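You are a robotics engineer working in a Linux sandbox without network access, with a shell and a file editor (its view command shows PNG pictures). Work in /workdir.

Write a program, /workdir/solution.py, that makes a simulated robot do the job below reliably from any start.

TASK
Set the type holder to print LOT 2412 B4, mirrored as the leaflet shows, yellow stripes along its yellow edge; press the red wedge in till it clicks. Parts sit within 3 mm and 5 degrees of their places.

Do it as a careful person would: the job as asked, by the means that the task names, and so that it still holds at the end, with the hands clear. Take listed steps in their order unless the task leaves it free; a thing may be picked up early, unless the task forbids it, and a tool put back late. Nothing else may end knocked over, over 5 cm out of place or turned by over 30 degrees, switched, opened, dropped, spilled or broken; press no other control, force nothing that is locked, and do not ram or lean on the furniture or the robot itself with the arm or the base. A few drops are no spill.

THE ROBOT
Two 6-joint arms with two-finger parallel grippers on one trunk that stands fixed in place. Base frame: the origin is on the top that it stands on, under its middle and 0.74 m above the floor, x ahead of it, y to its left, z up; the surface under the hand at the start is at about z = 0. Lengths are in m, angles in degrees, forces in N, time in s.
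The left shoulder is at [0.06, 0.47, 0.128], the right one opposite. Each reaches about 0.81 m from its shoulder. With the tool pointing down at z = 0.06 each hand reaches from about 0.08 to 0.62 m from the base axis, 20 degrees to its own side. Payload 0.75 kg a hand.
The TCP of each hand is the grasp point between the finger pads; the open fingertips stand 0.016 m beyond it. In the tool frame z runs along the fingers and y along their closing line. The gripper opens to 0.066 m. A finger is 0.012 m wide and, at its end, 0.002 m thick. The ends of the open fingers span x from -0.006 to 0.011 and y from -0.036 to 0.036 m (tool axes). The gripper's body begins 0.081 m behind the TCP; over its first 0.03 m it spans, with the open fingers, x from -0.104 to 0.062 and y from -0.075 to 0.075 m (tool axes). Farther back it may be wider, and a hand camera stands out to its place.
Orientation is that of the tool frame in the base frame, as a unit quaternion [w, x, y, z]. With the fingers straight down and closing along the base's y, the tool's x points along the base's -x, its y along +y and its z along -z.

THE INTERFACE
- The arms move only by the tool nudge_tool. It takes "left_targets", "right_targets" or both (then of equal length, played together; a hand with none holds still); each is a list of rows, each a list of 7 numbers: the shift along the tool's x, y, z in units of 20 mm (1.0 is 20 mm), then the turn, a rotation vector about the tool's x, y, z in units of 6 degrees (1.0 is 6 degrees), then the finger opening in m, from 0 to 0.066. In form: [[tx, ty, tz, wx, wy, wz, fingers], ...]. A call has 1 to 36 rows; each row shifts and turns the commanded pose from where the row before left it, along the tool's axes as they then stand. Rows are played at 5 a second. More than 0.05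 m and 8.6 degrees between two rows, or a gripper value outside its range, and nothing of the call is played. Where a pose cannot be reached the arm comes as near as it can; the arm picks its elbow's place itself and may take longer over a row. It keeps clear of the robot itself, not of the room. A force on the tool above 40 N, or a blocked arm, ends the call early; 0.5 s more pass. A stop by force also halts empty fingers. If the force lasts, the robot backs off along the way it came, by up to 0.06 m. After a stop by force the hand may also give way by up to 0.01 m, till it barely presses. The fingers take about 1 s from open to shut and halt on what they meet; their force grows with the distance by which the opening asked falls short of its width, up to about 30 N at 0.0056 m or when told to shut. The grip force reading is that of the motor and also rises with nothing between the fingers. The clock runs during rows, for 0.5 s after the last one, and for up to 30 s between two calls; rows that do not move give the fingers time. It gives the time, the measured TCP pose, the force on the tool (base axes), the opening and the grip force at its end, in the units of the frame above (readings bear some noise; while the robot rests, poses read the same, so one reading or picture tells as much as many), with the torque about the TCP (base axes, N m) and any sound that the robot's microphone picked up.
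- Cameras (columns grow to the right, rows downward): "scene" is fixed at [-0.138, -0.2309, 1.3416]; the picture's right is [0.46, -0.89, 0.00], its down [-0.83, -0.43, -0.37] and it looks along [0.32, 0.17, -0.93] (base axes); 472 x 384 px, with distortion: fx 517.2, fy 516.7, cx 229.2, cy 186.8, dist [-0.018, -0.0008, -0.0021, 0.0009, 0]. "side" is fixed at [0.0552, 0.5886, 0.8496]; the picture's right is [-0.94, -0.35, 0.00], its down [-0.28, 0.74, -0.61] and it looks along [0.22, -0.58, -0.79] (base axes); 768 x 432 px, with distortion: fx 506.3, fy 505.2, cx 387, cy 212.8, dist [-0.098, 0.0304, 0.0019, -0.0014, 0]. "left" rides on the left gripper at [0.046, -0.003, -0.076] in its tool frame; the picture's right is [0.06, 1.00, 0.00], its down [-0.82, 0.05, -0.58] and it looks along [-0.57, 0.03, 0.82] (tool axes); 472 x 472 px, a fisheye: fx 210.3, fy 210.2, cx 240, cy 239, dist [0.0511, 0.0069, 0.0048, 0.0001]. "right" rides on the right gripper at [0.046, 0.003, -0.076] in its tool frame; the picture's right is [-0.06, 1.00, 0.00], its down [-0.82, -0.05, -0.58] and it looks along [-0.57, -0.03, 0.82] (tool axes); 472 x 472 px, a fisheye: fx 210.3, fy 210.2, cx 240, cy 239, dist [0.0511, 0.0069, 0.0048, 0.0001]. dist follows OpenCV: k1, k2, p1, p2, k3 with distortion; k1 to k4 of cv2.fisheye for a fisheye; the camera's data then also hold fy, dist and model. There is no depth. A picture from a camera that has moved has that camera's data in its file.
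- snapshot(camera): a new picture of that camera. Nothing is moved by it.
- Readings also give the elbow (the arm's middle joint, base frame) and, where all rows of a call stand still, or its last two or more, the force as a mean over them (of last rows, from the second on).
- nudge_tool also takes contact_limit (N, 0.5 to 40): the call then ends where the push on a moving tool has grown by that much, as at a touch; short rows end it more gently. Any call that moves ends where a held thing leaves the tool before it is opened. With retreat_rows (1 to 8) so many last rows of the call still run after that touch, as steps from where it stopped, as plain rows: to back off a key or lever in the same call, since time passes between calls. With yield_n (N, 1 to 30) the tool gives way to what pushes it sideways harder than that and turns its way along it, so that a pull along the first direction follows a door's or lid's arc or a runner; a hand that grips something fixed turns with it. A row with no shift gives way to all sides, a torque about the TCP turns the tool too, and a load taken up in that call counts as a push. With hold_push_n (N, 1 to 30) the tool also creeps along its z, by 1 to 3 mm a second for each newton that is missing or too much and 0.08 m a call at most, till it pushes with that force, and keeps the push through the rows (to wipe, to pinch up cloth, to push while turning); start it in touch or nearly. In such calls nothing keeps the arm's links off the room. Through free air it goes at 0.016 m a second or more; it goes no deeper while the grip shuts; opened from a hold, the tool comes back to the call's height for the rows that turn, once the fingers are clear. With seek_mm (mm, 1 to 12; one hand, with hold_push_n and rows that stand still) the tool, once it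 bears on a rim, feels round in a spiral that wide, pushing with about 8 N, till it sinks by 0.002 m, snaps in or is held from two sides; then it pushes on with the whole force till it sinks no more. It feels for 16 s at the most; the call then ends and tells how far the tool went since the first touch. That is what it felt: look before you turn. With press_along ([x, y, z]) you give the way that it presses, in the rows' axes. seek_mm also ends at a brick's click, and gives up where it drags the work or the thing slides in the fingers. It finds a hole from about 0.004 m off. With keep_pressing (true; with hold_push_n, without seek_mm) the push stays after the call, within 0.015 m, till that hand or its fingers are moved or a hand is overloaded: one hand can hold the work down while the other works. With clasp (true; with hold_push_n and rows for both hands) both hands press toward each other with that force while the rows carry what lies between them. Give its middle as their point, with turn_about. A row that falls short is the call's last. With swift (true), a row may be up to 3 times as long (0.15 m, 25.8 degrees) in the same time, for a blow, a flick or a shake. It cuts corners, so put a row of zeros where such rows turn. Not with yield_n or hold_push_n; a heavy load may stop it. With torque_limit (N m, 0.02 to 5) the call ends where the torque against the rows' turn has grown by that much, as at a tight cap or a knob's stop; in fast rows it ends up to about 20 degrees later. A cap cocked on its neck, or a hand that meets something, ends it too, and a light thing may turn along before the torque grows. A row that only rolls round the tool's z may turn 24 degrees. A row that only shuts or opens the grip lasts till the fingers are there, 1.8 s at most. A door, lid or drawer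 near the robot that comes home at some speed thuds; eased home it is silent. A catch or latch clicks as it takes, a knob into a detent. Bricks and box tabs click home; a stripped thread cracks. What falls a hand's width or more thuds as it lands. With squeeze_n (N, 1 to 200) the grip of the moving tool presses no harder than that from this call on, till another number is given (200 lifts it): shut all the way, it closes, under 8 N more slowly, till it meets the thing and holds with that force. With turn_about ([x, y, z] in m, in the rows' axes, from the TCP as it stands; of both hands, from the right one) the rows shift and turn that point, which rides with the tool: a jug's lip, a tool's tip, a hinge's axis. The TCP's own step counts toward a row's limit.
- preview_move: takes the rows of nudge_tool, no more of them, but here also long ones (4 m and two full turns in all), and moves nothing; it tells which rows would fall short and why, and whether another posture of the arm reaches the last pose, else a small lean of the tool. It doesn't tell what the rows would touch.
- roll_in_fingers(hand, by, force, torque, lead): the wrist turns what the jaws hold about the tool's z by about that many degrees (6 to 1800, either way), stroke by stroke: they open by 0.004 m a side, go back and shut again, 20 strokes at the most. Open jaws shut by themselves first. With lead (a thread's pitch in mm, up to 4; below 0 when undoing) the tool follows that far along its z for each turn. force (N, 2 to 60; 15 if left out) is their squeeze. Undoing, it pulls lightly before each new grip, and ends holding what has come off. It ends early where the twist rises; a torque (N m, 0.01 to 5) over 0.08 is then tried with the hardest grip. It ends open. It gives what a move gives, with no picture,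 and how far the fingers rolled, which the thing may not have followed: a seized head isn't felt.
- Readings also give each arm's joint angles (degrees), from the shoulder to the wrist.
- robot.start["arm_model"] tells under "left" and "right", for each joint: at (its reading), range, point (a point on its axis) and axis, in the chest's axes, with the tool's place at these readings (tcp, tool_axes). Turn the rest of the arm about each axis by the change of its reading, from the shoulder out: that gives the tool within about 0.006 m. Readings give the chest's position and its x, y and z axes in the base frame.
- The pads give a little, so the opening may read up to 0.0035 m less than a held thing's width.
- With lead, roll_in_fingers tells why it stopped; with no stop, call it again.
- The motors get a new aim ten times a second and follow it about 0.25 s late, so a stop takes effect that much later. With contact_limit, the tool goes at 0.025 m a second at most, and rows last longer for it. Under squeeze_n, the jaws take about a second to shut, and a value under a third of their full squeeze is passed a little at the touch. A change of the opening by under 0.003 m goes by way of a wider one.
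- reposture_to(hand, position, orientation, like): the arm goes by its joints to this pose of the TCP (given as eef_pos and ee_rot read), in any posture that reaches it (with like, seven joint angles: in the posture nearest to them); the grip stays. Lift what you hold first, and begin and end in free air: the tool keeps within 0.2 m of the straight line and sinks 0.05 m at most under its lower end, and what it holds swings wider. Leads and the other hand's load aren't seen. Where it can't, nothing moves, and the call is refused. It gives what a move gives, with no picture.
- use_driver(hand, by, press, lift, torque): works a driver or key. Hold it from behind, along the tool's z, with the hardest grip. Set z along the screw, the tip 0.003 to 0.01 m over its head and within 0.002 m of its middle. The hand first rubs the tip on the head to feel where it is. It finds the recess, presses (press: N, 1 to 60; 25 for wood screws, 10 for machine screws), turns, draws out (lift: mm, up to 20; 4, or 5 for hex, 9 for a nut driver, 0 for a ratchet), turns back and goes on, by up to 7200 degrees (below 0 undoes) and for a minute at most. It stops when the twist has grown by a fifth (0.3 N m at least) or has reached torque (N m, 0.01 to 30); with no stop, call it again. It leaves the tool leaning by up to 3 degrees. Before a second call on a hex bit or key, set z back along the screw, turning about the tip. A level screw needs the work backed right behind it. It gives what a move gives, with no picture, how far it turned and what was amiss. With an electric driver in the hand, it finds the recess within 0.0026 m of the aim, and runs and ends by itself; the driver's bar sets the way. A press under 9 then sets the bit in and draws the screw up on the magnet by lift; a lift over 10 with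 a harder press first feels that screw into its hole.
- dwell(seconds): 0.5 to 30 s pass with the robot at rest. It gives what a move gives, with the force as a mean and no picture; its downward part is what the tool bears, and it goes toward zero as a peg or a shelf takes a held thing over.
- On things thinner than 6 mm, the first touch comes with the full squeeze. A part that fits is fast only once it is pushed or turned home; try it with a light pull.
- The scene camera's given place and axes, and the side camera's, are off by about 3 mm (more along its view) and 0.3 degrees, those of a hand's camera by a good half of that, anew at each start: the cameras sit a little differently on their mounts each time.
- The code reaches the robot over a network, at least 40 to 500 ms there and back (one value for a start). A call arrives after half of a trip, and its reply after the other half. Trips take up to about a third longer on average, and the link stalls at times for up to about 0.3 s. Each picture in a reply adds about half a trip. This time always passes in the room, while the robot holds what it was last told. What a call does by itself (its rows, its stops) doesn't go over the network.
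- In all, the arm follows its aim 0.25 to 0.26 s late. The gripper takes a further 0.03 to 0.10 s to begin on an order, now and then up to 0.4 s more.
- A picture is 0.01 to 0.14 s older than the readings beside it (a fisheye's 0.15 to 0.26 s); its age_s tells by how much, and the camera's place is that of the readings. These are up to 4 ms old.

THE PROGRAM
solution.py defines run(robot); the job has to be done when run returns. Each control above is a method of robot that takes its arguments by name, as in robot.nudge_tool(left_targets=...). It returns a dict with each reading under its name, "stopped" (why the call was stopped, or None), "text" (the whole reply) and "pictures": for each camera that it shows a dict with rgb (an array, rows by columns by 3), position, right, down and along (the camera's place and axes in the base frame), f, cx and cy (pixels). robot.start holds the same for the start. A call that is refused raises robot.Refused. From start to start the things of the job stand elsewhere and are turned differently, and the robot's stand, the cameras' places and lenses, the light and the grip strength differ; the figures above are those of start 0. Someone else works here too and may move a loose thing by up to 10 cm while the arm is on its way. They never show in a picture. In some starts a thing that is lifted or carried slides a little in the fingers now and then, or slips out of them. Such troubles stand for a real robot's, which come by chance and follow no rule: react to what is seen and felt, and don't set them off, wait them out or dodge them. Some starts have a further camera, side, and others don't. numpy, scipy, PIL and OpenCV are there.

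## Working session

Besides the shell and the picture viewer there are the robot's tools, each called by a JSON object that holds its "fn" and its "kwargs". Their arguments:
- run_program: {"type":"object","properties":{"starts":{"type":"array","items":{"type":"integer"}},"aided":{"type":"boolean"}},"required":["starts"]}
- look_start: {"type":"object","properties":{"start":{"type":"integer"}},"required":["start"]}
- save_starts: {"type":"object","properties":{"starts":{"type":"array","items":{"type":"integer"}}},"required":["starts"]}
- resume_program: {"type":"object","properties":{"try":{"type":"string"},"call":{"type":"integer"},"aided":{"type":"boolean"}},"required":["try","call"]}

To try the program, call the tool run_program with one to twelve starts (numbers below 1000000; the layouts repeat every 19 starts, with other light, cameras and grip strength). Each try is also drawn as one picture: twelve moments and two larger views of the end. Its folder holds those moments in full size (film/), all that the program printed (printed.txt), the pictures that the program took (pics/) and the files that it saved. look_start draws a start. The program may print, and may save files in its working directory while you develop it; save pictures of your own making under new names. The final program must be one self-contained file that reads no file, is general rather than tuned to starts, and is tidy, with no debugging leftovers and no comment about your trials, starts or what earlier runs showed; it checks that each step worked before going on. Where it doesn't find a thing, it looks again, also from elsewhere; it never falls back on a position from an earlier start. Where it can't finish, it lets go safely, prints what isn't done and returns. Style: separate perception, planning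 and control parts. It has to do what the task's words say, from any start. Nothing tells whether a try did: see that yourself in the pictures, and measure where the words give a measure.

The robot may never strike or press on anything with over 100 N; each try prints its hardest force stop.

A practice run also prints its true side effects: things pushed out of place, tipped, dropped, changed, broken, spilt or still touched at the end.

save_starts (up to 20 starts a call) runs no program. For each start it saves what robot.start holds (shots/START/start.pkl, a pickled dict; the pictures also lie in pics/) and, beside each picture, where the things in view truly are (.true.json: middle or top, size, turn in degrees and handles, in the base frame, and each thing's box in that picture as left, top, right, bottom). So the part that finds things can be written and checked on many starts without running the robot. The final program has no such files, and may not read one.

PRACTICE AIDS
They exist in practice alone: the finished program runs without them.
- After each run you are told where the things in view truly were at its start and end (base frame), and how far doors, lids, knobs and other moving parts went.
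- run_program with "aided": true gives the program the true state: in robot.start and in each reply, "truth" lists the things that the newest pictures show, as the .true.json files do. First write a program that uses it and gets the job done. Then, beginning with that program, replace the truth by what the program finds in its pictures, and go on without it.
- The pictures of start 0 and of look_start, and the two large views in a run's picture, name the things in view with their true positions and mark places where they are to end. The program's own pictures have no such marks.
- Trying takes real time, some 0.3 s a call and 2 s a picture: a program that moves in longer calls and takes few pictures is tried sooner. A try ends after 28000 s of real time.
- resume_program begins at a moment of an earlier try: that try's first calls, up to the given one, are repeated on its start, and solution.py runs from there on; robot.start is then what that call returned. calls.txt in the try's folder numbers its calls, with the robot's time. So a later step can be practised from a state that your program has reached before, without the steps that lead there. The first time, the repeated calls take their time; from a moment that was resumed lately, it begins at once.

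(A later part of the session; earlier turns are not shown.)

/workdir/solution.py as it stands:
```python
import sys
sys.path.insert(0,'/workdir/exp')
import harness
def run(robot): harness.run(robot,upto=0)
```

View /workdir/v/a.png

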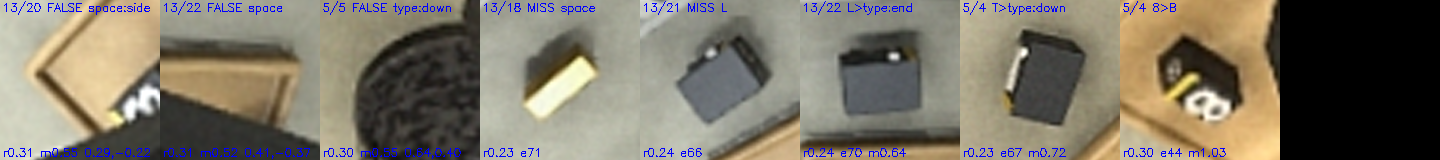

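```bash
cd /workdir && wc -l src/* && cat build.py && cat src/a_geom.py src/b_arm.py
```

```text
  141 src/a_geom.py
  105 src/b_arm.py
  152 src/c_looks.py
  248 src/d_sight.py
  270 src/e_find.py
  144 src/f_map.py
  185 src/g_world.py
  240 src/h_plan.py
   95 src/i_arm.py
  384 src/j_job.py
 1964 total
"""dev: build.py final | dev [options as python statements]"""
import glob,sys
src=''.join(open(f).read() for f in sorted(glob.glob('/workdir/src/[a-z]_*.py')))
open('/workdir/exp/sol.py','w').write(src)
if sys.argv[1]=='final': open('/workdir/solution.py','w').write(src)
elif sys.argv[1]=='dev': open('/workdir/solution.py','w').write(f"import sys\nsys.path.insert(0,'/workdir/exp')\nimport harness\ndef run(robot): harness.run(robot,{','.join(sys.argv[2:])})\n")
print(len(src.split('\n')),'lines')
import itertools
import math
from dataclasses import dataclass, field, replace

import cv2
import numpy as np
from scipy.spatial.transform import Rotation

MM = 1e-3
DEG = np.pi / 180
X, Y, Z = np.eye(3)
IDENTITY = np.eye(4)


# ---------------------------------------------------------------- geometry

def turn(vector):
    """Rotation matrix of a rotation vector."""
    return cv2.Rodrigues(np.asarray(vector, float))[0]


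def turn_vector(matrix):
    """Rotation vector of a rotation matrix."""
    (a, b, c), (d, e, f), (g, h, i) = matrix.tolist()
    sine, cosine = math.hypot(h - f, c - g, d - b) / 2, (a + e + i - 1) / 2
    if cosine < -0.9:
        return Rotation.from_matrix(matrix).as_rotvec()
    return np.array([h - f, c - g, d - b]) * (math.atan2(sine, cosine) / max(2 * sine, 1e-12))


def frame(rotation=None, position=(0, 0, 0)):
    pose = IDENTITY.copy()
    if rotation is not None:
        pose[:3, :3] = rotation
    pose[:3, 3] = position
    return pose


def flat_frame(x, y, z, yaw):
    return frame(turn(Z * yaw), (x, y, z))


def inverse(pose):
    return frame(pose[:3, :3].T, -pose[:3, :3].T @ pose[:3, 3])


def apply(pose, points):
    return np.asarray(points) @ pose[:3, :3].T + pose[:3, 3]


def stepped(pose, step):
    """The pose shifted (first three numbers) and turned (last three) in its own axes."""
    return pose @ frame(turn(step[3:]), step[:3])


def difference(a, b):
    """The step that leads from pose a to pose b."""
    d = inverse(a) @ b
    return np.concatenate([d[:3, 3], turn_vector(d[:3, :3])])


def moved(pose, shift):
    """The pose shifted in the outer axes."""
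    return frame(pose[:3, :3], pose[:3, 3] + shift)


def skew(v):
    return np.array([[0, -v[2], v[1]], [v[2], 0, -v[0]], [-v[1], v[0], 0]])


def step_map(pose):
    """Matrix that turns a step of a frame into the step of `pose`, which rides on it."""
    matrix = np.zeros((6, 6))
    matrix[:3, :3] = matrix[3:, 3:] = pose[:3, :3].T
    matrix[:3, 3:] = -pose[:3, :3].T @ skew(pose[:3, 3])
    return matrix


def wrap(angle):
    return (angle + np.pi) % (2 * np.pi) - np.pi


def heading(vector):
    return np.arctan2(vector[1], vector[0])


def unit(vector):
    return vector / np.maximum(np.linalg.norm(vector, axis=-1, keepdims=True), 1e-12)


def apart(a, b):
    """Level distance between two poses."""
    return math.hypot(a[0, 3] - b[0, 3], a[1, 3] - b[1, 3])


def spread(shift, angle):
    """Covariance of a step, from its deviations in mm and degrees."""
    return np.diag(np.r_[np.ones(3) * shift * MM, np.ones(3) * angle * DEG] ** 2)


@dataclass
class Box:
    pose: np.ndarray
    half: np.ndarray

    def holds(self, points, margin=0.0):
        return (np.abs(apply(inverse(self.pose), points)) <= self.half + margin).all(-1)

    def hides(self, eye, points, margin=0.0):
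        """Whether the lines from the eye to the points pass through the box."""
        back = inverse(self.pose)
        start = apply(back, eye)
        way = apply(back, points) - start
        way[np.abs(way) < 1e-9] = 1e-9
        reach = np.sign(way) * (self.half + margin)
        enter, leave = ((-reach - start) / way).max(-1), ((reach - start) / way).min(-1)
        return (enter < leave) & (enter < 1) & (leave > 0)

    def corners(self):
        return apply(self.pose, np.array(list(itertools.product((-1, 1), repeat=3))) * self.half)

    def placed(self, pose):
        return Box(pose @ self.pose, self.half)


def span(low, high):
    """The box between two corners, given in mm."""
    low, high = np.array(low) * MM, np.array(high) * MM
    return Box(frame(None, (low + high) / 2), np.abs(high - low) / 2)


def gaps(first, second):
    """Widest gap along any separating axis, between each box of one list and each of another."""
    a, b = np.array([box.pose for box in first])[:, None], np.array([box.pose for box in second])[None]
    own, other = np.broadcast_arrays(a[..., :3, :3].swapaxes(-1, -2), b[..., :3, :3].swapaxes(-1, -2))
    crossed = np.cross(own[..., :, None, :], other[..., None, :, :]).reshape(len(first), len(second), 9, 3)
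    axes = np.concatenate([own, other, unit(crossed)], 2)
    extent = np.abs(axes @ own.swapaxes(-1, -2)) @ np.array([box.half for box in first])[:, None, :, None] \
        + np.abs(axes @ other.swapaxes(-1, -2)) @ np.array([box.half for box in second])[None, :, :, None]
    gap = np.abs(axes @ (a - b)[..., :3, 3:]) - extent
    return np.where(extent > 1e-6, gap, -np.inf).max((2, 3))


# ---------------------------------------------------------------- arm model

PAD = np.array([3.5, 0, 12]) * MM


class Kinematics:
    """An arm's nominal chain, and the errors by which the real arm departs from it.

    The errors are six joint offsets, a step of the arm's foot and a step of the hand camera on its mount.
    `mend` corrects what they left unexplained in the newest picture.
    """

    ERROR_SPREAD = np.r_[[2.5 * DEG] * 6, [6 * MM] * 3, [1 * DEG] * 3, [2 * MM] * 3, [0.25 * DEG] * 3]
    UPPER_ARM, FOREARM, HAND, ELBOW_CRANK = 0.306, 0.3, 0.2, 11.3 * DEG

    def __init__(self, start, hand):
        model, chest, used = start["arm_model"][hand], np.array(start["chest position"]), [0, 1, 3, 4, 5, 6]
        self.home = np.radians(model["at"])[used]
        self.limits = np.radians(model["range"])[used]
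        self.points = np.array(model["point"])[used] + chest
        self.axes = unit(np.array(model["axis"])[used])
        self.shoulder = self.points[1]
        self.tool = frame(Rotation.from_matrix(np.array(model["tool_axes"]).T).as_matrix(), model["tcp"] + chest)
        self.mount = inverse(self.tool) @ camera_frame(start["pictures"][hand])
        self.errors, self.mend = np.zeros(18), IDENTITY

    def chain(self, joints):
        """The nominal tool pose, and a point and an axis for each joint."""
        link, points, axes = np.eye(4), [], []
        for point, axis, angle in zip(self.points, self.axes, joints - self.home):
            points.append(apply(link, point))
            axes.append(link[:3, :3] @ axis)
            rotation = turn(axis * angle)
            link = link @ frame(rotation, point - rotation @ point)
        return link @ self.tool, np.array(points), np.array(axes)

    def nominal(self, joints):
        return self.chain(joints)[0]

    def jacobian(self, joints):
        """Shift and turn of the tool in base axes for each joint."""
        pose, points, axes = self.chain(joints)
        return np.vstack([np.cross(axes, pose[:3, 3] - points).T, axes.T])

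    def nominal_joints(self, pose, joints):
        """The joint angles near the given ones for a nominal tool pose, or None."""
        joints = np.array(joints, float)
        for _ in range(25):
            now, points, axes = self.chain(joints)
            miss = np.r_[pose[:3, 3] - now[:3, 3], self.HAND * turn_vector(pose[:3, :3] @ now[:3, :3].T)]
            if np.linalg.norm(miss) < 1e-5:
                return joints
            slope = np.vstack([np.cross(axes, now[:3, 3] - points).T, self.HAND * axes.T])
            step = np.linalg.solve(slope.T @ slope + 1e-6 * np.eye(6), slope.T @ miss)
            joints += step * min(1, 0.4 / np.abs(step).max())
        return None

    def foot(self):
        rotation = turn(self.errors[9:12])
        return frame(rotation, self.points[0] - rotation @ self.points[0] + self.errors[6:9])

    def camera_mount(self):
        return stepped(self.mount, self.errors[12:])

    def pose(self, joints):
        """Where the tool truly is at these joint readings."""
        return self.mend @ self.foot() @ self.nominal(joints + self.errors[:6])

    def elbow(self, joints):
        return apply(self.foot(), self.chain(joints + self.errors[:6])[1][2])

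    def camera(self, joints):
        """Where the camera truly is, and the step that each error gives it."""
        tool, points, axes = self.chain(joints + self.errors[:6])
        camera = tool @ self.camera_mount()
        pivots, axes = np.vstack([points, [self.points[0]] * 3]), np.vstack([axes, np.eye(3)])
        turns = np.hstack([np.cross(axes, camera[:3, 3] - pivots) @ camera[:3, :3], axes @ camera[:3, :3]])
        shifts = np.hstack([camera[:3, :3], np.zeros((3, 3))])
        return self.foot() @ camera, np.vstack([turns[:6], shifts, turns[6:], np.eye(6)]).T

    def joints_for(self, pose):
        """The joint readings at which the tool truly has this pose, elbow up, or None."""
        pose = inverse(self.mend @ self.foot()) @ pose
        wrist = apply(pose, -self.HAND * Z) - self.shoulder
        span = np.linalg.norm(wrist)
        if not 0.12 < span < 0.597:
            return None
        a, b, sign = self.UPPER_ARM, self.FOREARM, self.axes[0, 2]
        lean = np.arctan2(np.hypot(*wrist[:2]), wrist[2]) - np.arccos((a * a + span * span - b * b) / (2 * a * span))
        bend = np.pi - np.arccos((a * a + b * b - span * span) / (2 * a * b))
        roll = wrap(heading(wrist) - heading(pose[:3, 1]) + np.pi / 2)
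        seed = [sign * heading(wrist), lean - self.ELBOW_CRANK, bend + self.ELBOW_CRANK, 0, np.pi - lean - bend, sign * roll]
        joints = self.nominal_joints(pose, seed)
        if joints is None:
            return None
        joints = wrap(joints - self.errors[:6])
        inside = (joints > self.limits[:, 0] + 4 * DEG) & (joints < self.limits[:, 1] - 4 * DEG)
        return joints if inside.all() and joints[4] > 12 * DEG else None


def camera_frame(picture):
    axes = np.array([picture["right"], picture["down"], picture["along"]]).T
    return frame(Rotation.from_matrix(axes).as_matrix(), picture["position"])
```

```bash
cd /workdir && cat src/c_looks.py src/d_sight.py
```

```text
# ---------------------------------------------------------------- perception: what the things look like

DARK, YELLOW, RED, LIGHT, ANY, UNSEEN = range(6)
TINTS = np.array([[-0.3, -0.5, -0.2], [0.5, 0.5, -1.0], [1.0, -1.0, 0.0]], np.float32)

GLYPHS = "LOTB1243578"
LETTERING = ("""
.+#+.......... .....+##++.... .++++++++++++. +####+++++.... .....+##+..... ....++##++.... ..............
+###+......... ...########... +############+ ###########+.. ...+#####..... ...########... .......####+..
+###+......... ..##########.. +############+ ############+. ..#######..... ..##########.. ......#####+..
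+###+......... .+####++####+. .++++####+++.. ####....+###+. .+#######..... .+####++####+. .....+#####+..
+###+......... .###+....+###. .....+###..... ####.....####. .###+####..... .####....####. .....######+..
+###+......... +###......###+ .....####..... ####.....###+. .+...####..... .++++....####. ....#######+..
####+......... +###......+### .....+###..... ####....+###+. .....####..... ........+###+. ...+###.###+..
####+......... ###+......+### .....+###..... ###########+.. .....####..... ........####+. ...###..###+..
####+......... ###+.......### .....+###..... ###########+.. .....####..... .......####+.. ..+##+..###+..
####+......... ###+.......### .....+###..... ############+. .....####..... ......#####... .+###...###+..
####+......... ###+......+### .....+###..... ####.....+###. .....####..... ....+#####.... .###....###+..
####+......... +##+......+##+ .....+###..... ####......###+ .....####..... ...+####+..... +###...+###+..
####+......... +###......###+ .....+###..... ####......#### .....####..... ..+####+...... +############+
#####......... .###+....+###. .....+###..... ####......###+ .....####..... ..####+....... +############+
+#####+++++#+. .+####++####+. .....+###..... ####+++++####+ ....+####..... .+####+++++++. .++++++#####+.
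+############# ..#########+.. .....+###..... ############+. .###########+. .############. ........###...
+############# ...+######+... .....+###..... ###########+.. .############. .############. ........###...
.++++++++++++. .....+#++..... ......+++..... ++++++++++.... .+##########+. .+########+++. ........+#+...
""", """
.....++++..... ..+++++++++... .+##########+. ....++##++....
...########... .+##########.. .############. ..+########+..
..##########.. .+#########+.. .############. ..##########..
.+####++####+. .+###+........ ....+++++###+. .+###+..+###+.
.+###...+###+. .####......... ........+###.. .+###....###+.
.........###+. .####......... ........###+.. .+###....###+.
........####.. .########+.... .......####... ..###+..+###..
......+####+.. .##########... ......+###+... ..+########+..
.....######... .###########.. ......####.... ...########...
.....######+.. .+###+.+####+. .....+###+.... ..##########..
......++####.. .........####. .....####..... .+###...+####.
.........####. .........####. ....+###+..... .###+....+###.
..++.....####. .........####. ....+###...... .###+....+###.
.####....####. .###+...+####. ....####...... .####....####.
.#####++####+. .#####++####+. ....####...... .#####++#####.
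..##########.. .+#########+.. ...+####...... ..##########..
...########+.. ..+#######+... ...+###+...... ...########...
....++##++.... ....+++++..... ....+++....... .....++++.....
""")
FACES = np.concatenate([
    np.array([[[".+#".index(c) / 2 for c in word[::-1]] for word in line.split()] for line in block.strip().split("\n")])
    for block in LETTERING], axis=1).transpose(0, 2, 1)
FACE_CELL = 1.5 * MM
FACE_YAWS = np.arange(36) * 10 * DEG


def turned_faces():
    """For each yaw, on a square of cells: each glyph's lightness, then the stripe's yellowness; and the face's cells."""
    stripe = np.pad(np.ones((4, 14, 1)), ((22, 0), (0, 0), (0, 0)))
    layers = np.dstack([np.pad(FACES, ((2, 6), (0, 0), (0, 0))) + 0.8 * stripe, stripe])
    layers = np.dstack([cv2.GaussianBlur(layers, (0, 0), 1.3), np.ones((26, 14))]).astype(np.float32)
    x, y = np.meshgrid(*[np.arange(-10, 11) * FACE_CELL / MM] * 2)
    patterns, covers = [], []
    for cos, sin in zip(np.cos(FACE_YAWS), np.sin(FACE_YAWS)):
        cells = cv2.remap(layers, np.float32(6.5 + cos * x + sin * y), np.float32(12.7 + sin * x - cos * y), cv2.INTER_NEAREST)
        cells = cells.reshape(x.size, -1).T
        cells, cover = cells[:-1], cells[-1]
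        cells = (cells - cells.sum(1, keepdims=True) / cover.sum()) * cover
        patterns.append(unit(cells))
        covers.append(cover)
    return np.array(patterns), np.array(covers)


FACE_PATTERNS, FACE_COVERS = turned_faces()


class Form:
    """A box in one way of resting, with sample points on its edges. Its frame lies in the middle of its foot."""

    def __init__(self, kind, rest, size, outline, crease=UNSEEN, pitch=5 * MM):
        self.kind, self.rest, self.size, self.pitch = kind, rest, np.array(size) * MM, pitch
        self.middle, self.directed, self.rows = Z * self.size[2] / 2, False, []
        halves = np.diag(self.size / 2)
        self.add_face(2 * self.middle, halves[0], halves[1], Z, outline, crease)
        for axis, sign in itertools.product((0, 1), (-1, 1)):
            self.add_face(self.middle + sign * halves[axis], halves[1 - axis], halves[2], sign * unit(halves[axis]), outline, UNSEEN)

    def add_face(self, middle, first, second, normal, outline, crease, marking=False):
        for out, along in (first, second), (-first, second), (second, first), (-second, first):
            length = 2 * np.linalg.norm(along)
            count = max(2, round(length / self.pitch))
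            for share in ((np.arange(count) + 0.5) / count * 2 - 1) * max(0.3, 1 - 2 * MM / length):
                beyond = normal if marking else unit(out)
                self.rows.append((middle + out + share * along, unit(along), unit(out), normal, beyond, outline, crease, marking))
        self.points, self.along, self.out, self.normal, self.beyond, self.outline, self.crease, self.marking = map(np.array, zip(*self.rows))

    def marked(self, y, size, tint):
        """Adds a rectangle on the top. A marking off the middle tells the form's two ends apart."""
        self.add_face(2 * self.middle + Y * y * MM, X * size[0] / 2 * MM, Y * size[1] / 2 * MM, Z, tint, tint, True)
        self.directed |= y != 0
        return self

    def edges_from(self, eye):
        """The samples that show from this point, and the tint by which each stands out."""
        sight = unit(eye - self.points)
        own, other = (sight * self.normal).sum(1), (sight * self.beyond).sum(1)
        tint = np.where(other < 0.04, self.outline, self.crease)
        index = np.nonzero((own > 0.04) & (tint != UNSEEN))[0]
        return index, tint[index]

    def box(self, pose):
        return Box(pose @ frame(None, self.middle), self.size / 2)


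def resting_forms(kind, size, outline, crease=UNSEEN):
    """A piece standing, on its side and on its end. In the last two its top faces along the form's x."""
    across, along, up = size
    return [Form(kind, rest, shape, outline, crease)
            for rest, shape in (("upright", size), ("side", (up, along, across)), ("end", (up, across, along)))]


TYPE_SIZE = (15.6, 27.6, 20.4)
FORMS = {
    "type": resting_forms("type", TYPE_SIZE, DARK) + [Form("type", "down", TYPE_SIZE, DARK)],
    "space": resting_forms("space", (9.4, 27.2, 17.8), ANY, ANY),
    "wedge": resting_forms("wedge", (15.4, 27.4, 24.4), RED),
}
STRIPE_Y = -11.1
FORMS["type"][0].marked(STRIPE_Y, (14.5, 4.1), YELLOW)
HOLDER = Form("holder", "upright", (205.4, 52.4, 21.8), ANY, ANY, 9 * MM).marked(-21.4, (182, 5.1), YELLOW).marked(0, (182.6, 29.6), DARK)

LEAFLET_FACE = frame(turn(X * 60 * DEG))
LEAFLET_PRINT = np.float32([[".-+#".index(c) for c in line] for line in """
.---------+--..--.-------...
.----..-----..---.----.-....
........--...------.......-.
.....-.....-.........--.....
..-..+...----++...------....
.-++++--.----++-..----+++-..
..+++++#--------..-----+++..
....------...--...-...-----.
-...------.......--.....---.
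.....+..........-.........-.
.---+#-....------....-++.--.
.--+++++-..--++++--..++++++-
.----++++..-++++++-..++++++-
.....-----...---------------
-.......+-....+.....-.--....
........----..+.......--....
....--..--##+#++--....--....
....+++++-++#####+-++++++++.
....-++++-..---+++.+#++++++.
----------------------------
""".split()])


# ---------------------------------------------------------------- perception: one picture

def contrasts(change):
    """A change of the three tints, as the five ways in which an edge can stand out."""
    return np.concatenate([change, -change[..., :1], np.linalg.norm(change, axis=-1, keepdims=True)], -1)


def brightness(tints):
    return np.maximum(25 - tints[..., DARK], 10)


class View:
    """A picture, and the pose from which it is believed to have been taken."""

    def __init__(self, picture, pose, doubt=(3 * MM, 0.3 * DEG), mount=None, width=None):
        self.tints = cv2.GaussianBlur(picture["rgb"].astype(np.float32), (0, 0), 0.6) @ TINTS.T
        self.focal, self.middle = np.array([picture["f"], picture["fy"]]), np.array([picture["cx"], picture["cy"]])
        self.lens, self.fisheye = picture["dist"], picture["model"] == "fisheye"
        self.pose, self.doubt, self.screens, self.load = pose, doubt, [], None
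        self.fingers = None if mount is None else finger_outline(mount, width)

    @property
    def eye(self):
        return self.pose[:3, 3]

    def pixels(self, points):
        x, y, z = np.moveaxis(apply(inverse(self.pose), points), -1, 0)
        if self.fisheye:
            off = np.maximum(np.hypot(x, y), 1e-9)
            angle = np.arctan2(off, z)
            scale = angle / off * np.polyval(np.r_[self.lens[::-1], 1], angle * angle)
            return np.stack([x * scale, y * scale], -1) * self.focal + self.middle
        k1, k2, p1, p2, k3 = self.lens
        x, y = np.clip(np.stack([x, y]) / np.maximum(z, 1e-3), -1.2, 1.2)
        square = x * x + y * y
        scale = np.polyval([k3, k2, k1, 1], square) + 2 * (p1 * y + p2 * x)
        return np.stack([x * scale + p2 * square, y * scale + p1 * square], -1) * self.focal + self.middle

    def frames(self, points, pixels=None):
        """Whether the points lie in the picture, clear of the hand and of what it holds."""
        pixels = self.pixels(points) if pixels is None else pixels
        shown = ((pixels > 4) & (pixels < np.array(self.tints.shape[1::-1]) - 5)).all(-1)
        if self.fingers is not None:
            shown &= np.linalg.norm(pixels - self.middle, axis=-1) < 1.17 * self.focal[0]
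            shown &= ~behind_fingers(unit(apply(inverse(self.pose), points)), self.fingers)
        if self.load is not None:
            shown &= ~self.load.placed(self.pose).hides(self.eye, points, 1.5 * MM)
        return shown

    def shows(self, points, pixels=None, screens=()):
        """Whether the points lie in the picture with nothing known in front of them."""
        shown = self.frames(points, pixels)
        for box in self.screens + list(screens):
            shown &= ~box.hides(self.eye, points, 1.2 * MM)
        return shown

    def sample(self, pixels):
        flat = pixels.reshape(-1, pixels.shape[-2], 2).astype(np.float32)
        tints = cv2.remap(self.tints, flat, None, cv2.INTER_CUBIC, borderMode=cv2.BORDER_REPLICATE)
        return tints.reshape(pixels.shape[:-1] + (3,))

    def flatten(self, middle, count, cell, screens=()):
        """The picture on a level grid round a point: tints, where they are known, and the grid's points."""
        steps = np.arange(-count, count + 1) * cell
        points = middle + np.stack(np.meshgrid(steps, steps, [0.0]), -1)[:, :, 0]
        pixels = self.pixels(points)
        return self.sample(pixels), self.shows(points, pixels, screens), points


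def finger_outline(mount, width):
    """Planes through the camera, in its axes, that bound what each finger hides."""
    corners = np.array([(-1, 0, 15), (-24.8, 6.3, -53), (8.5, 0, 15.5), (12.5, 17, -17), (20, 20, -35), (20, 60, -35), (0, 20, -40)])
    planes = []
    for side in (-1, 1):
        rays = apply(inverse(mount), (corners * MM + Y * width / 2) * (1, side, 1))
        normals = unit(np.cross(rays[[0, 2, 2, 4]], rays[[1, 3, 0, 5]]))
        planes.append(normals * np.sign(normals @ rays[6])[:, None])
    return np.vstack(planes + [-mount[2, :3] - 0.25 * mount[0, :3]])


def behind_fingers(rays, planes):
    within = np.moveaxis(rays @ planes.T > -0.8 * DEG, -1, 0)
    return np.any([inner & (outer & tip | knuckle) for inner, outer, tip, knuckle in (within[:4], within[4:8])], 0) | within[8]


@dataclass(eq=False)
class Sighting:
    """A form fitted to a picture. `seen` and `weight` tell what the picture alone says of its pose to the camera."""
    form: Form
    pose: np.ndarray
    seen: np.ndarray
    weight: np.ndarray
    support: float
    weakest: float
    marked: float
    shown: float
    distance: float
    reading: np.ndarray = None
    merit: float = 0.0
    faced: bool = False

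    def turn_round(self):
        """Swaps the two ends of a form that looks the same either way."""
        half = frame(turn(Z * np.pi))
        self.pose, self.seen = self.pose @ half, self.seen @ half
        self.weight = step_map(half) @ self.weight @ step_map(half).T


def coarse_poses(view, forms, middle, reach, cell, screens=(), yaw_step=10 * DEG):
    """For each form, the score and pose at which its edges best match the picture round a point on its level."""
    level = middle[2] + forms[0].size[2]
    margin = int((max(np.linalg.norm(form.size) for form in forms) * 0.55 + 0.016) / cell)
    leeway = int(reach / cell)
    tints, known, _ = view.flatten(np.r_[middle[:2], level], margin + leeway, cell, screens)
    scale = cv2.GaussianBlur(brightness(tints), (0, 0), 3)[..., None] * 8
    dx, dy = cv2.Sobel(tints, -1, 1, 0) / scale, cv2.Sobel(tints, -1, 0, 1) / scale
    ways = np.arange(16) * np.pi / 8
    inward = np.stack([contrasts(-np.float32(np.cos(way)) * dx - np.float32(np.sin(way)) * dy) for way in ways])
    inward = np.maximum(inward - 0.5 * np.abs(np.roll(inward, 4, 0)), 0)
    maps = np.where(known[..., None], inward / (inward + 0.06), np.float32(0.2)).transpose(0, 3, 1, 2)
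    windows = np.lib.stride_tricks.sliding_window_view(np.ascontiguousarray(maps), (2 * leeway + 1,) * 2, (2, 3))
    results = []
    for form in forms:
        best = -1, None
        for yaw in np.arange(0, np.pi * (1 + form.directed) - 1e-6, yaw_step):
            pose = flat_frame(*middle, yaw)
            index, tint = form.edges_from(apply(inverse(pose), view.eye))
            ends = apply(pose, form.points[index] + 1e-4 * np.stack([0 * form.out[index], form.along[index], form.out[index]]))
            flat = (view.eye + (ends - view.eye) * (level - view.eye[2]) / (ends[..., 2:] - view.eye[2]))[..., :2]
            normal = (flat[1] - flat[0])[:, ::-1] * (1, -1)
            normal *= np.sign((normal * (flat[2] - flat[0])).sum(1))[:, None]
            way = np.round(heading(normal.T) / ways[1]).astype(int) % 16
            column, row = np.clip(np.round((flat[0] - middle[:2]) / cell).astype(int) + margin, 0, 2 * margin).T
            share = np.where(tint == YELLOW, 1.5, 1.0).astype(np.float32)
            score = np.tensordot(share / share.sum(), windows[way, tint, row, column], 1)
            if score.max() > best[0]:
                row, column = np.unravel_index(score.argmax(), score.shape)
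                best = score.max(), moved(pose, np.array([column - leeway, row - leeway, 0]) * cell)
        results.append(best)
    return results


def coarse_faces(view, middle, reach):
    """Scores and poses of the two upright types, turned differently, whose faces best match the picture round a point."""
    leeway = int(reach / FACE_CELL)
    tints = view.flatten(middle + Z * TYPE_SIZE[2] * MM, 10 + leeway, FACE_CELL)[0]
    strokes = cv2.morphologyEx(tints[..., :2] * np.float32([-1, 1]), cv2.MORPH_TOPHAT, cv2.getStructuringElement(cv2.MORPH_ELLIPSE, (9, 9)))
    windows = np.lib.stride_tricks.sliding_window_view(strokes, (21, 21), (0, 1)).reshape(-1, 2, 21 * 21).swapaxes(0, 1).copy()
    count = FACE_COVERS.sum(1)
    scatter = np.sqrt(np.maximum(windows ** 2 @ FACE_COVERS.T - (windows @ FACE_COVERS.T) ** 2 / count, 0) + 16 * count)
    glyph = (windows[0] @ FACE_PATTERNS[:, :-1].reshape(-1, 21 * 21).T).reshape(-1, len(FACE_YAWS), len(GLYPHS)).max(2)
    match = (glyph / scatter[0] + windows[1] @ FACE_PATTERNS[:, -1].T / scatter[1]) / 2
    for _ in range(2):
        row, column, yaw = np.unravel_index(match.argmax(), (2 * leeway + 1, 2 * leeway + 1, len(FACE_YAWS)))
        yield match.max(), flat_frame(*middle + np.array([column - leeway, row - leeway, 0]) * FACE_CELL, FACE_YAWS[yaw])
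        match[:, np.abs(wrap(FACE_YAWS - FACE_YAWS[yaw])) < 45 * DEG] = 0


def fit_edges(view, form, guess, doubt, reaches=(3, 2.5, 2, 1.5, 1.5), screens=()):
    """Fits a form's edges to the picture, from a guess that is off by about `doubt` (a step). May give None.

    Two more unknowns take up how far blur and glare shift the outline and the markings outward.
    """
    prior = np.diag(1 / np.r_[doubt, 0.5, 0.5] ** 2)
    pose, swell = guess, np.zeros(2)
    for reach in reaches:
        index, tint = form.edges_from(apply(inverse(pose), view.eye))
        points = apply(pose, form.points[index])
        pixels = view.pixels(points + 1e-5 * np.vstack([np.zeros(3), pose[:3, :3].T])[:, None])
        shown = view.shows(points, pixels[0], screens)
        if shown.sum() < 8:
            return None
        index, tint, pixels = index[shown], tint[shown], pixels[:, shown]
        slope = (pixels[1:] - pixels[0]).transpose(1, 2, 0) / 1e-5
        normal = unit(np.einsum("nij,nj->ni", slope, form.along[index]))[:, ::-1] * (1, -1)
        slope = np.einsum("ni,nij->nj", normal, slope)
        sign = np.sign((slope * form.out[index]).sum(1))[:, None]
        normal, slope = normal * sign, slope * sign
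        group = np.stack([~form.marking[index], tint == YELLOW], 1)
        miss, strength = edge_offsets(view, pixels[0] + (group @ swell)[:, None] * normal, normal, tint, reach)
        on_ground = apply(pose, form.points[index])[:, 2] < pose[2, 3] + MM
        weight = np.where(on_ground, 0.25, 1) * strength / (1 + (miss / (0.3 * reach)) ** 2) / 0.4 ** 2
        rows = np.hstack([slope, np.cross(form.points[index], slope), group])
        matrix, pull = rows.T @ (rows * weight[:, None]), rows.T @ (weight * miss)
        step = np.linalg.solve(matrix + prior, pull - prior @ np.r_[difference(guess, pose), swell])
        last, pose, swell = pose, stepped(pose, step[:6]), swell + step[6:]
    pull[6:] -= prior[6:, 6:] @ (swell - step[6:])
    drop = matrix[:6, 6:] @ np.linalg.inv(matrix[6:, 6:] + prior[6:, 6:])
    weight = matrix[:6, :6] - drop @ matrix[6:, :6] + np.linalg.inv(spread(100, 30))
    seen = inverse(view.pose) @ stepped(last, np.linalg.solve(weight, pull[:6] - drop @ pull[6:]))
    hits = strength * np.exp(-0.5 * (miss / 0.8) ** 2)
    quarter = np.round(heading(normal.T) / (np.pi / 2)) % 4
    weakest = min(hits[quarter == k].mean() for k in set(quarter) if (quarter == k).sum() > 1)
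    marked = hits[tint == YELLOW].sum() / max((tint == YELLOW).sum(), 6)
    return Sighting(form, pose, seen, weight, hits.mean(), weakest, marked, shown.mean(), np.linalg.norm(pose[:3, 3] - view.eye))


def edge_offsets(view, pixels, normals, tint, reach):
    """How far out from each pixel the nearest clear edge lies, and how clear it is (0 to 1)."""
    steps = np.arange(-reach - 1, reach + 1.01, 0.5)
    tints = view.sample(pixels[:, None] + steps[:, None] * normals[:, None])
    each = np.arange(len(pixels))
    fall = contrasts(tints[:, :-2] - tints[:, 2:])[each, :, tint]
    peak = (fall[:, 1:-1] >= fall[:, :-2]) & (fall[:, 1:-1] > fall[:, 2:])
    best = np.argmax(peak * fall[:, 1:-1] * np.exp(-0.5 * (steps[2:-2] / reach) ** 2), 1)
    before, top, after = (fall[each, best + k] for k in range(3))
    offset = steps[best + 2] + 0.25 * np.clip((before - after) / np.minimum(before - 2 * top + after, -1e-6), -1, 1)
    strength = peak[each, best] * np.maximum(top - 2, 0) / brightness(tints).mean(1)
    return offset, strength / (strength + 0.03)


def read_face(view, face, leeway=(1, 1), screens=()):
    """How well each glyph matches a type's face (frame in its middle), with the best match's shift. None if it is hidden."""
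    face = face @ frame(None, 1.1 * MM * Z)
    corners = apply(face, np.array([(0, 0, 0), (1, 0, 0), (0, 1, 0)]) * MM)
    shifts = np.array(list(itertools.product(*(np.arange(-most, most + 0.01, 0.5) for most in leeway), [0.0])))
    grid = np.stack(np.meshgrid(np.arange(14) - 6.5, 11.7 - np.arange(20), [0.0]), -1).reshape(-1, 3)
    shown = view.shows(apply(face, grid * MM), None, screens)
    if shown.mean() < 0.8:
        return None
    pixels = view.pixels(corners)
    blur = 1 / np.linalg.norm(pixels[1:] - pixels[0], axis=1)
    faces = cv2.GaussianBlur(np.pad(FACES, ((4, 4), (3, 3), (0, 0))), (0, 0), blur[0], None, blur[1])[3:-3, 3:-3]
    light = -view.sample(view.pixels(apply(face, (grid[shown] + shifts[:, None]) * MM)))[..., DARK]
    faces = faces.reshape(-1, len(GLYPHS))[shown].T
    match = unit(light - light.mean(1, keepdims=True)) @ unit(faces - faces.mean(1, keepdims=True)).T
    return match.max(0), shifts[match.argmax(0)] * MM


def colours(view, points):
    """Brightness, yellowness and redness at those of the points that show."""
    tints = view.sample(view.pixels(points))[view.shows(points)]
    return np.c_[brightness(tints), tints[:, 1:] / brightness(tints)[:, None]]


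def face_colours(view, form, pose):
    """The colours on each face that shows, by the axis of its normal, and on the ground round the form."""
    eye, grid = apply(inverse(pose), view.eye), np.array(list(itertools.product((-1, -0.5, 0, 0.5, 1), repeat=3)))
    faces = {}
    for axis, normal in enumerate(np.diag(np.sign(eye))):
        points = (0.6 * grid[grid[:, axis] == 0] + normal) * form.size / 2 + form.middle
        if unit(eye - points.mean(0)) @ normal > 0.25:
            faces[axis] = colours(view, apply(pose, points))
    ring = grid[(grid[:, 2] == 0) & (np.abs(grid).max(1) == 1)] * (form.size / 2 + 9 * MM)
    ring = ring[~form.box(IDENTITY).hides(eye, ring, 2 * MM)]
    return {axis: face for axis, face in faces.items() if len(face) > 8}, colours(view, apply(pose, ring))
```

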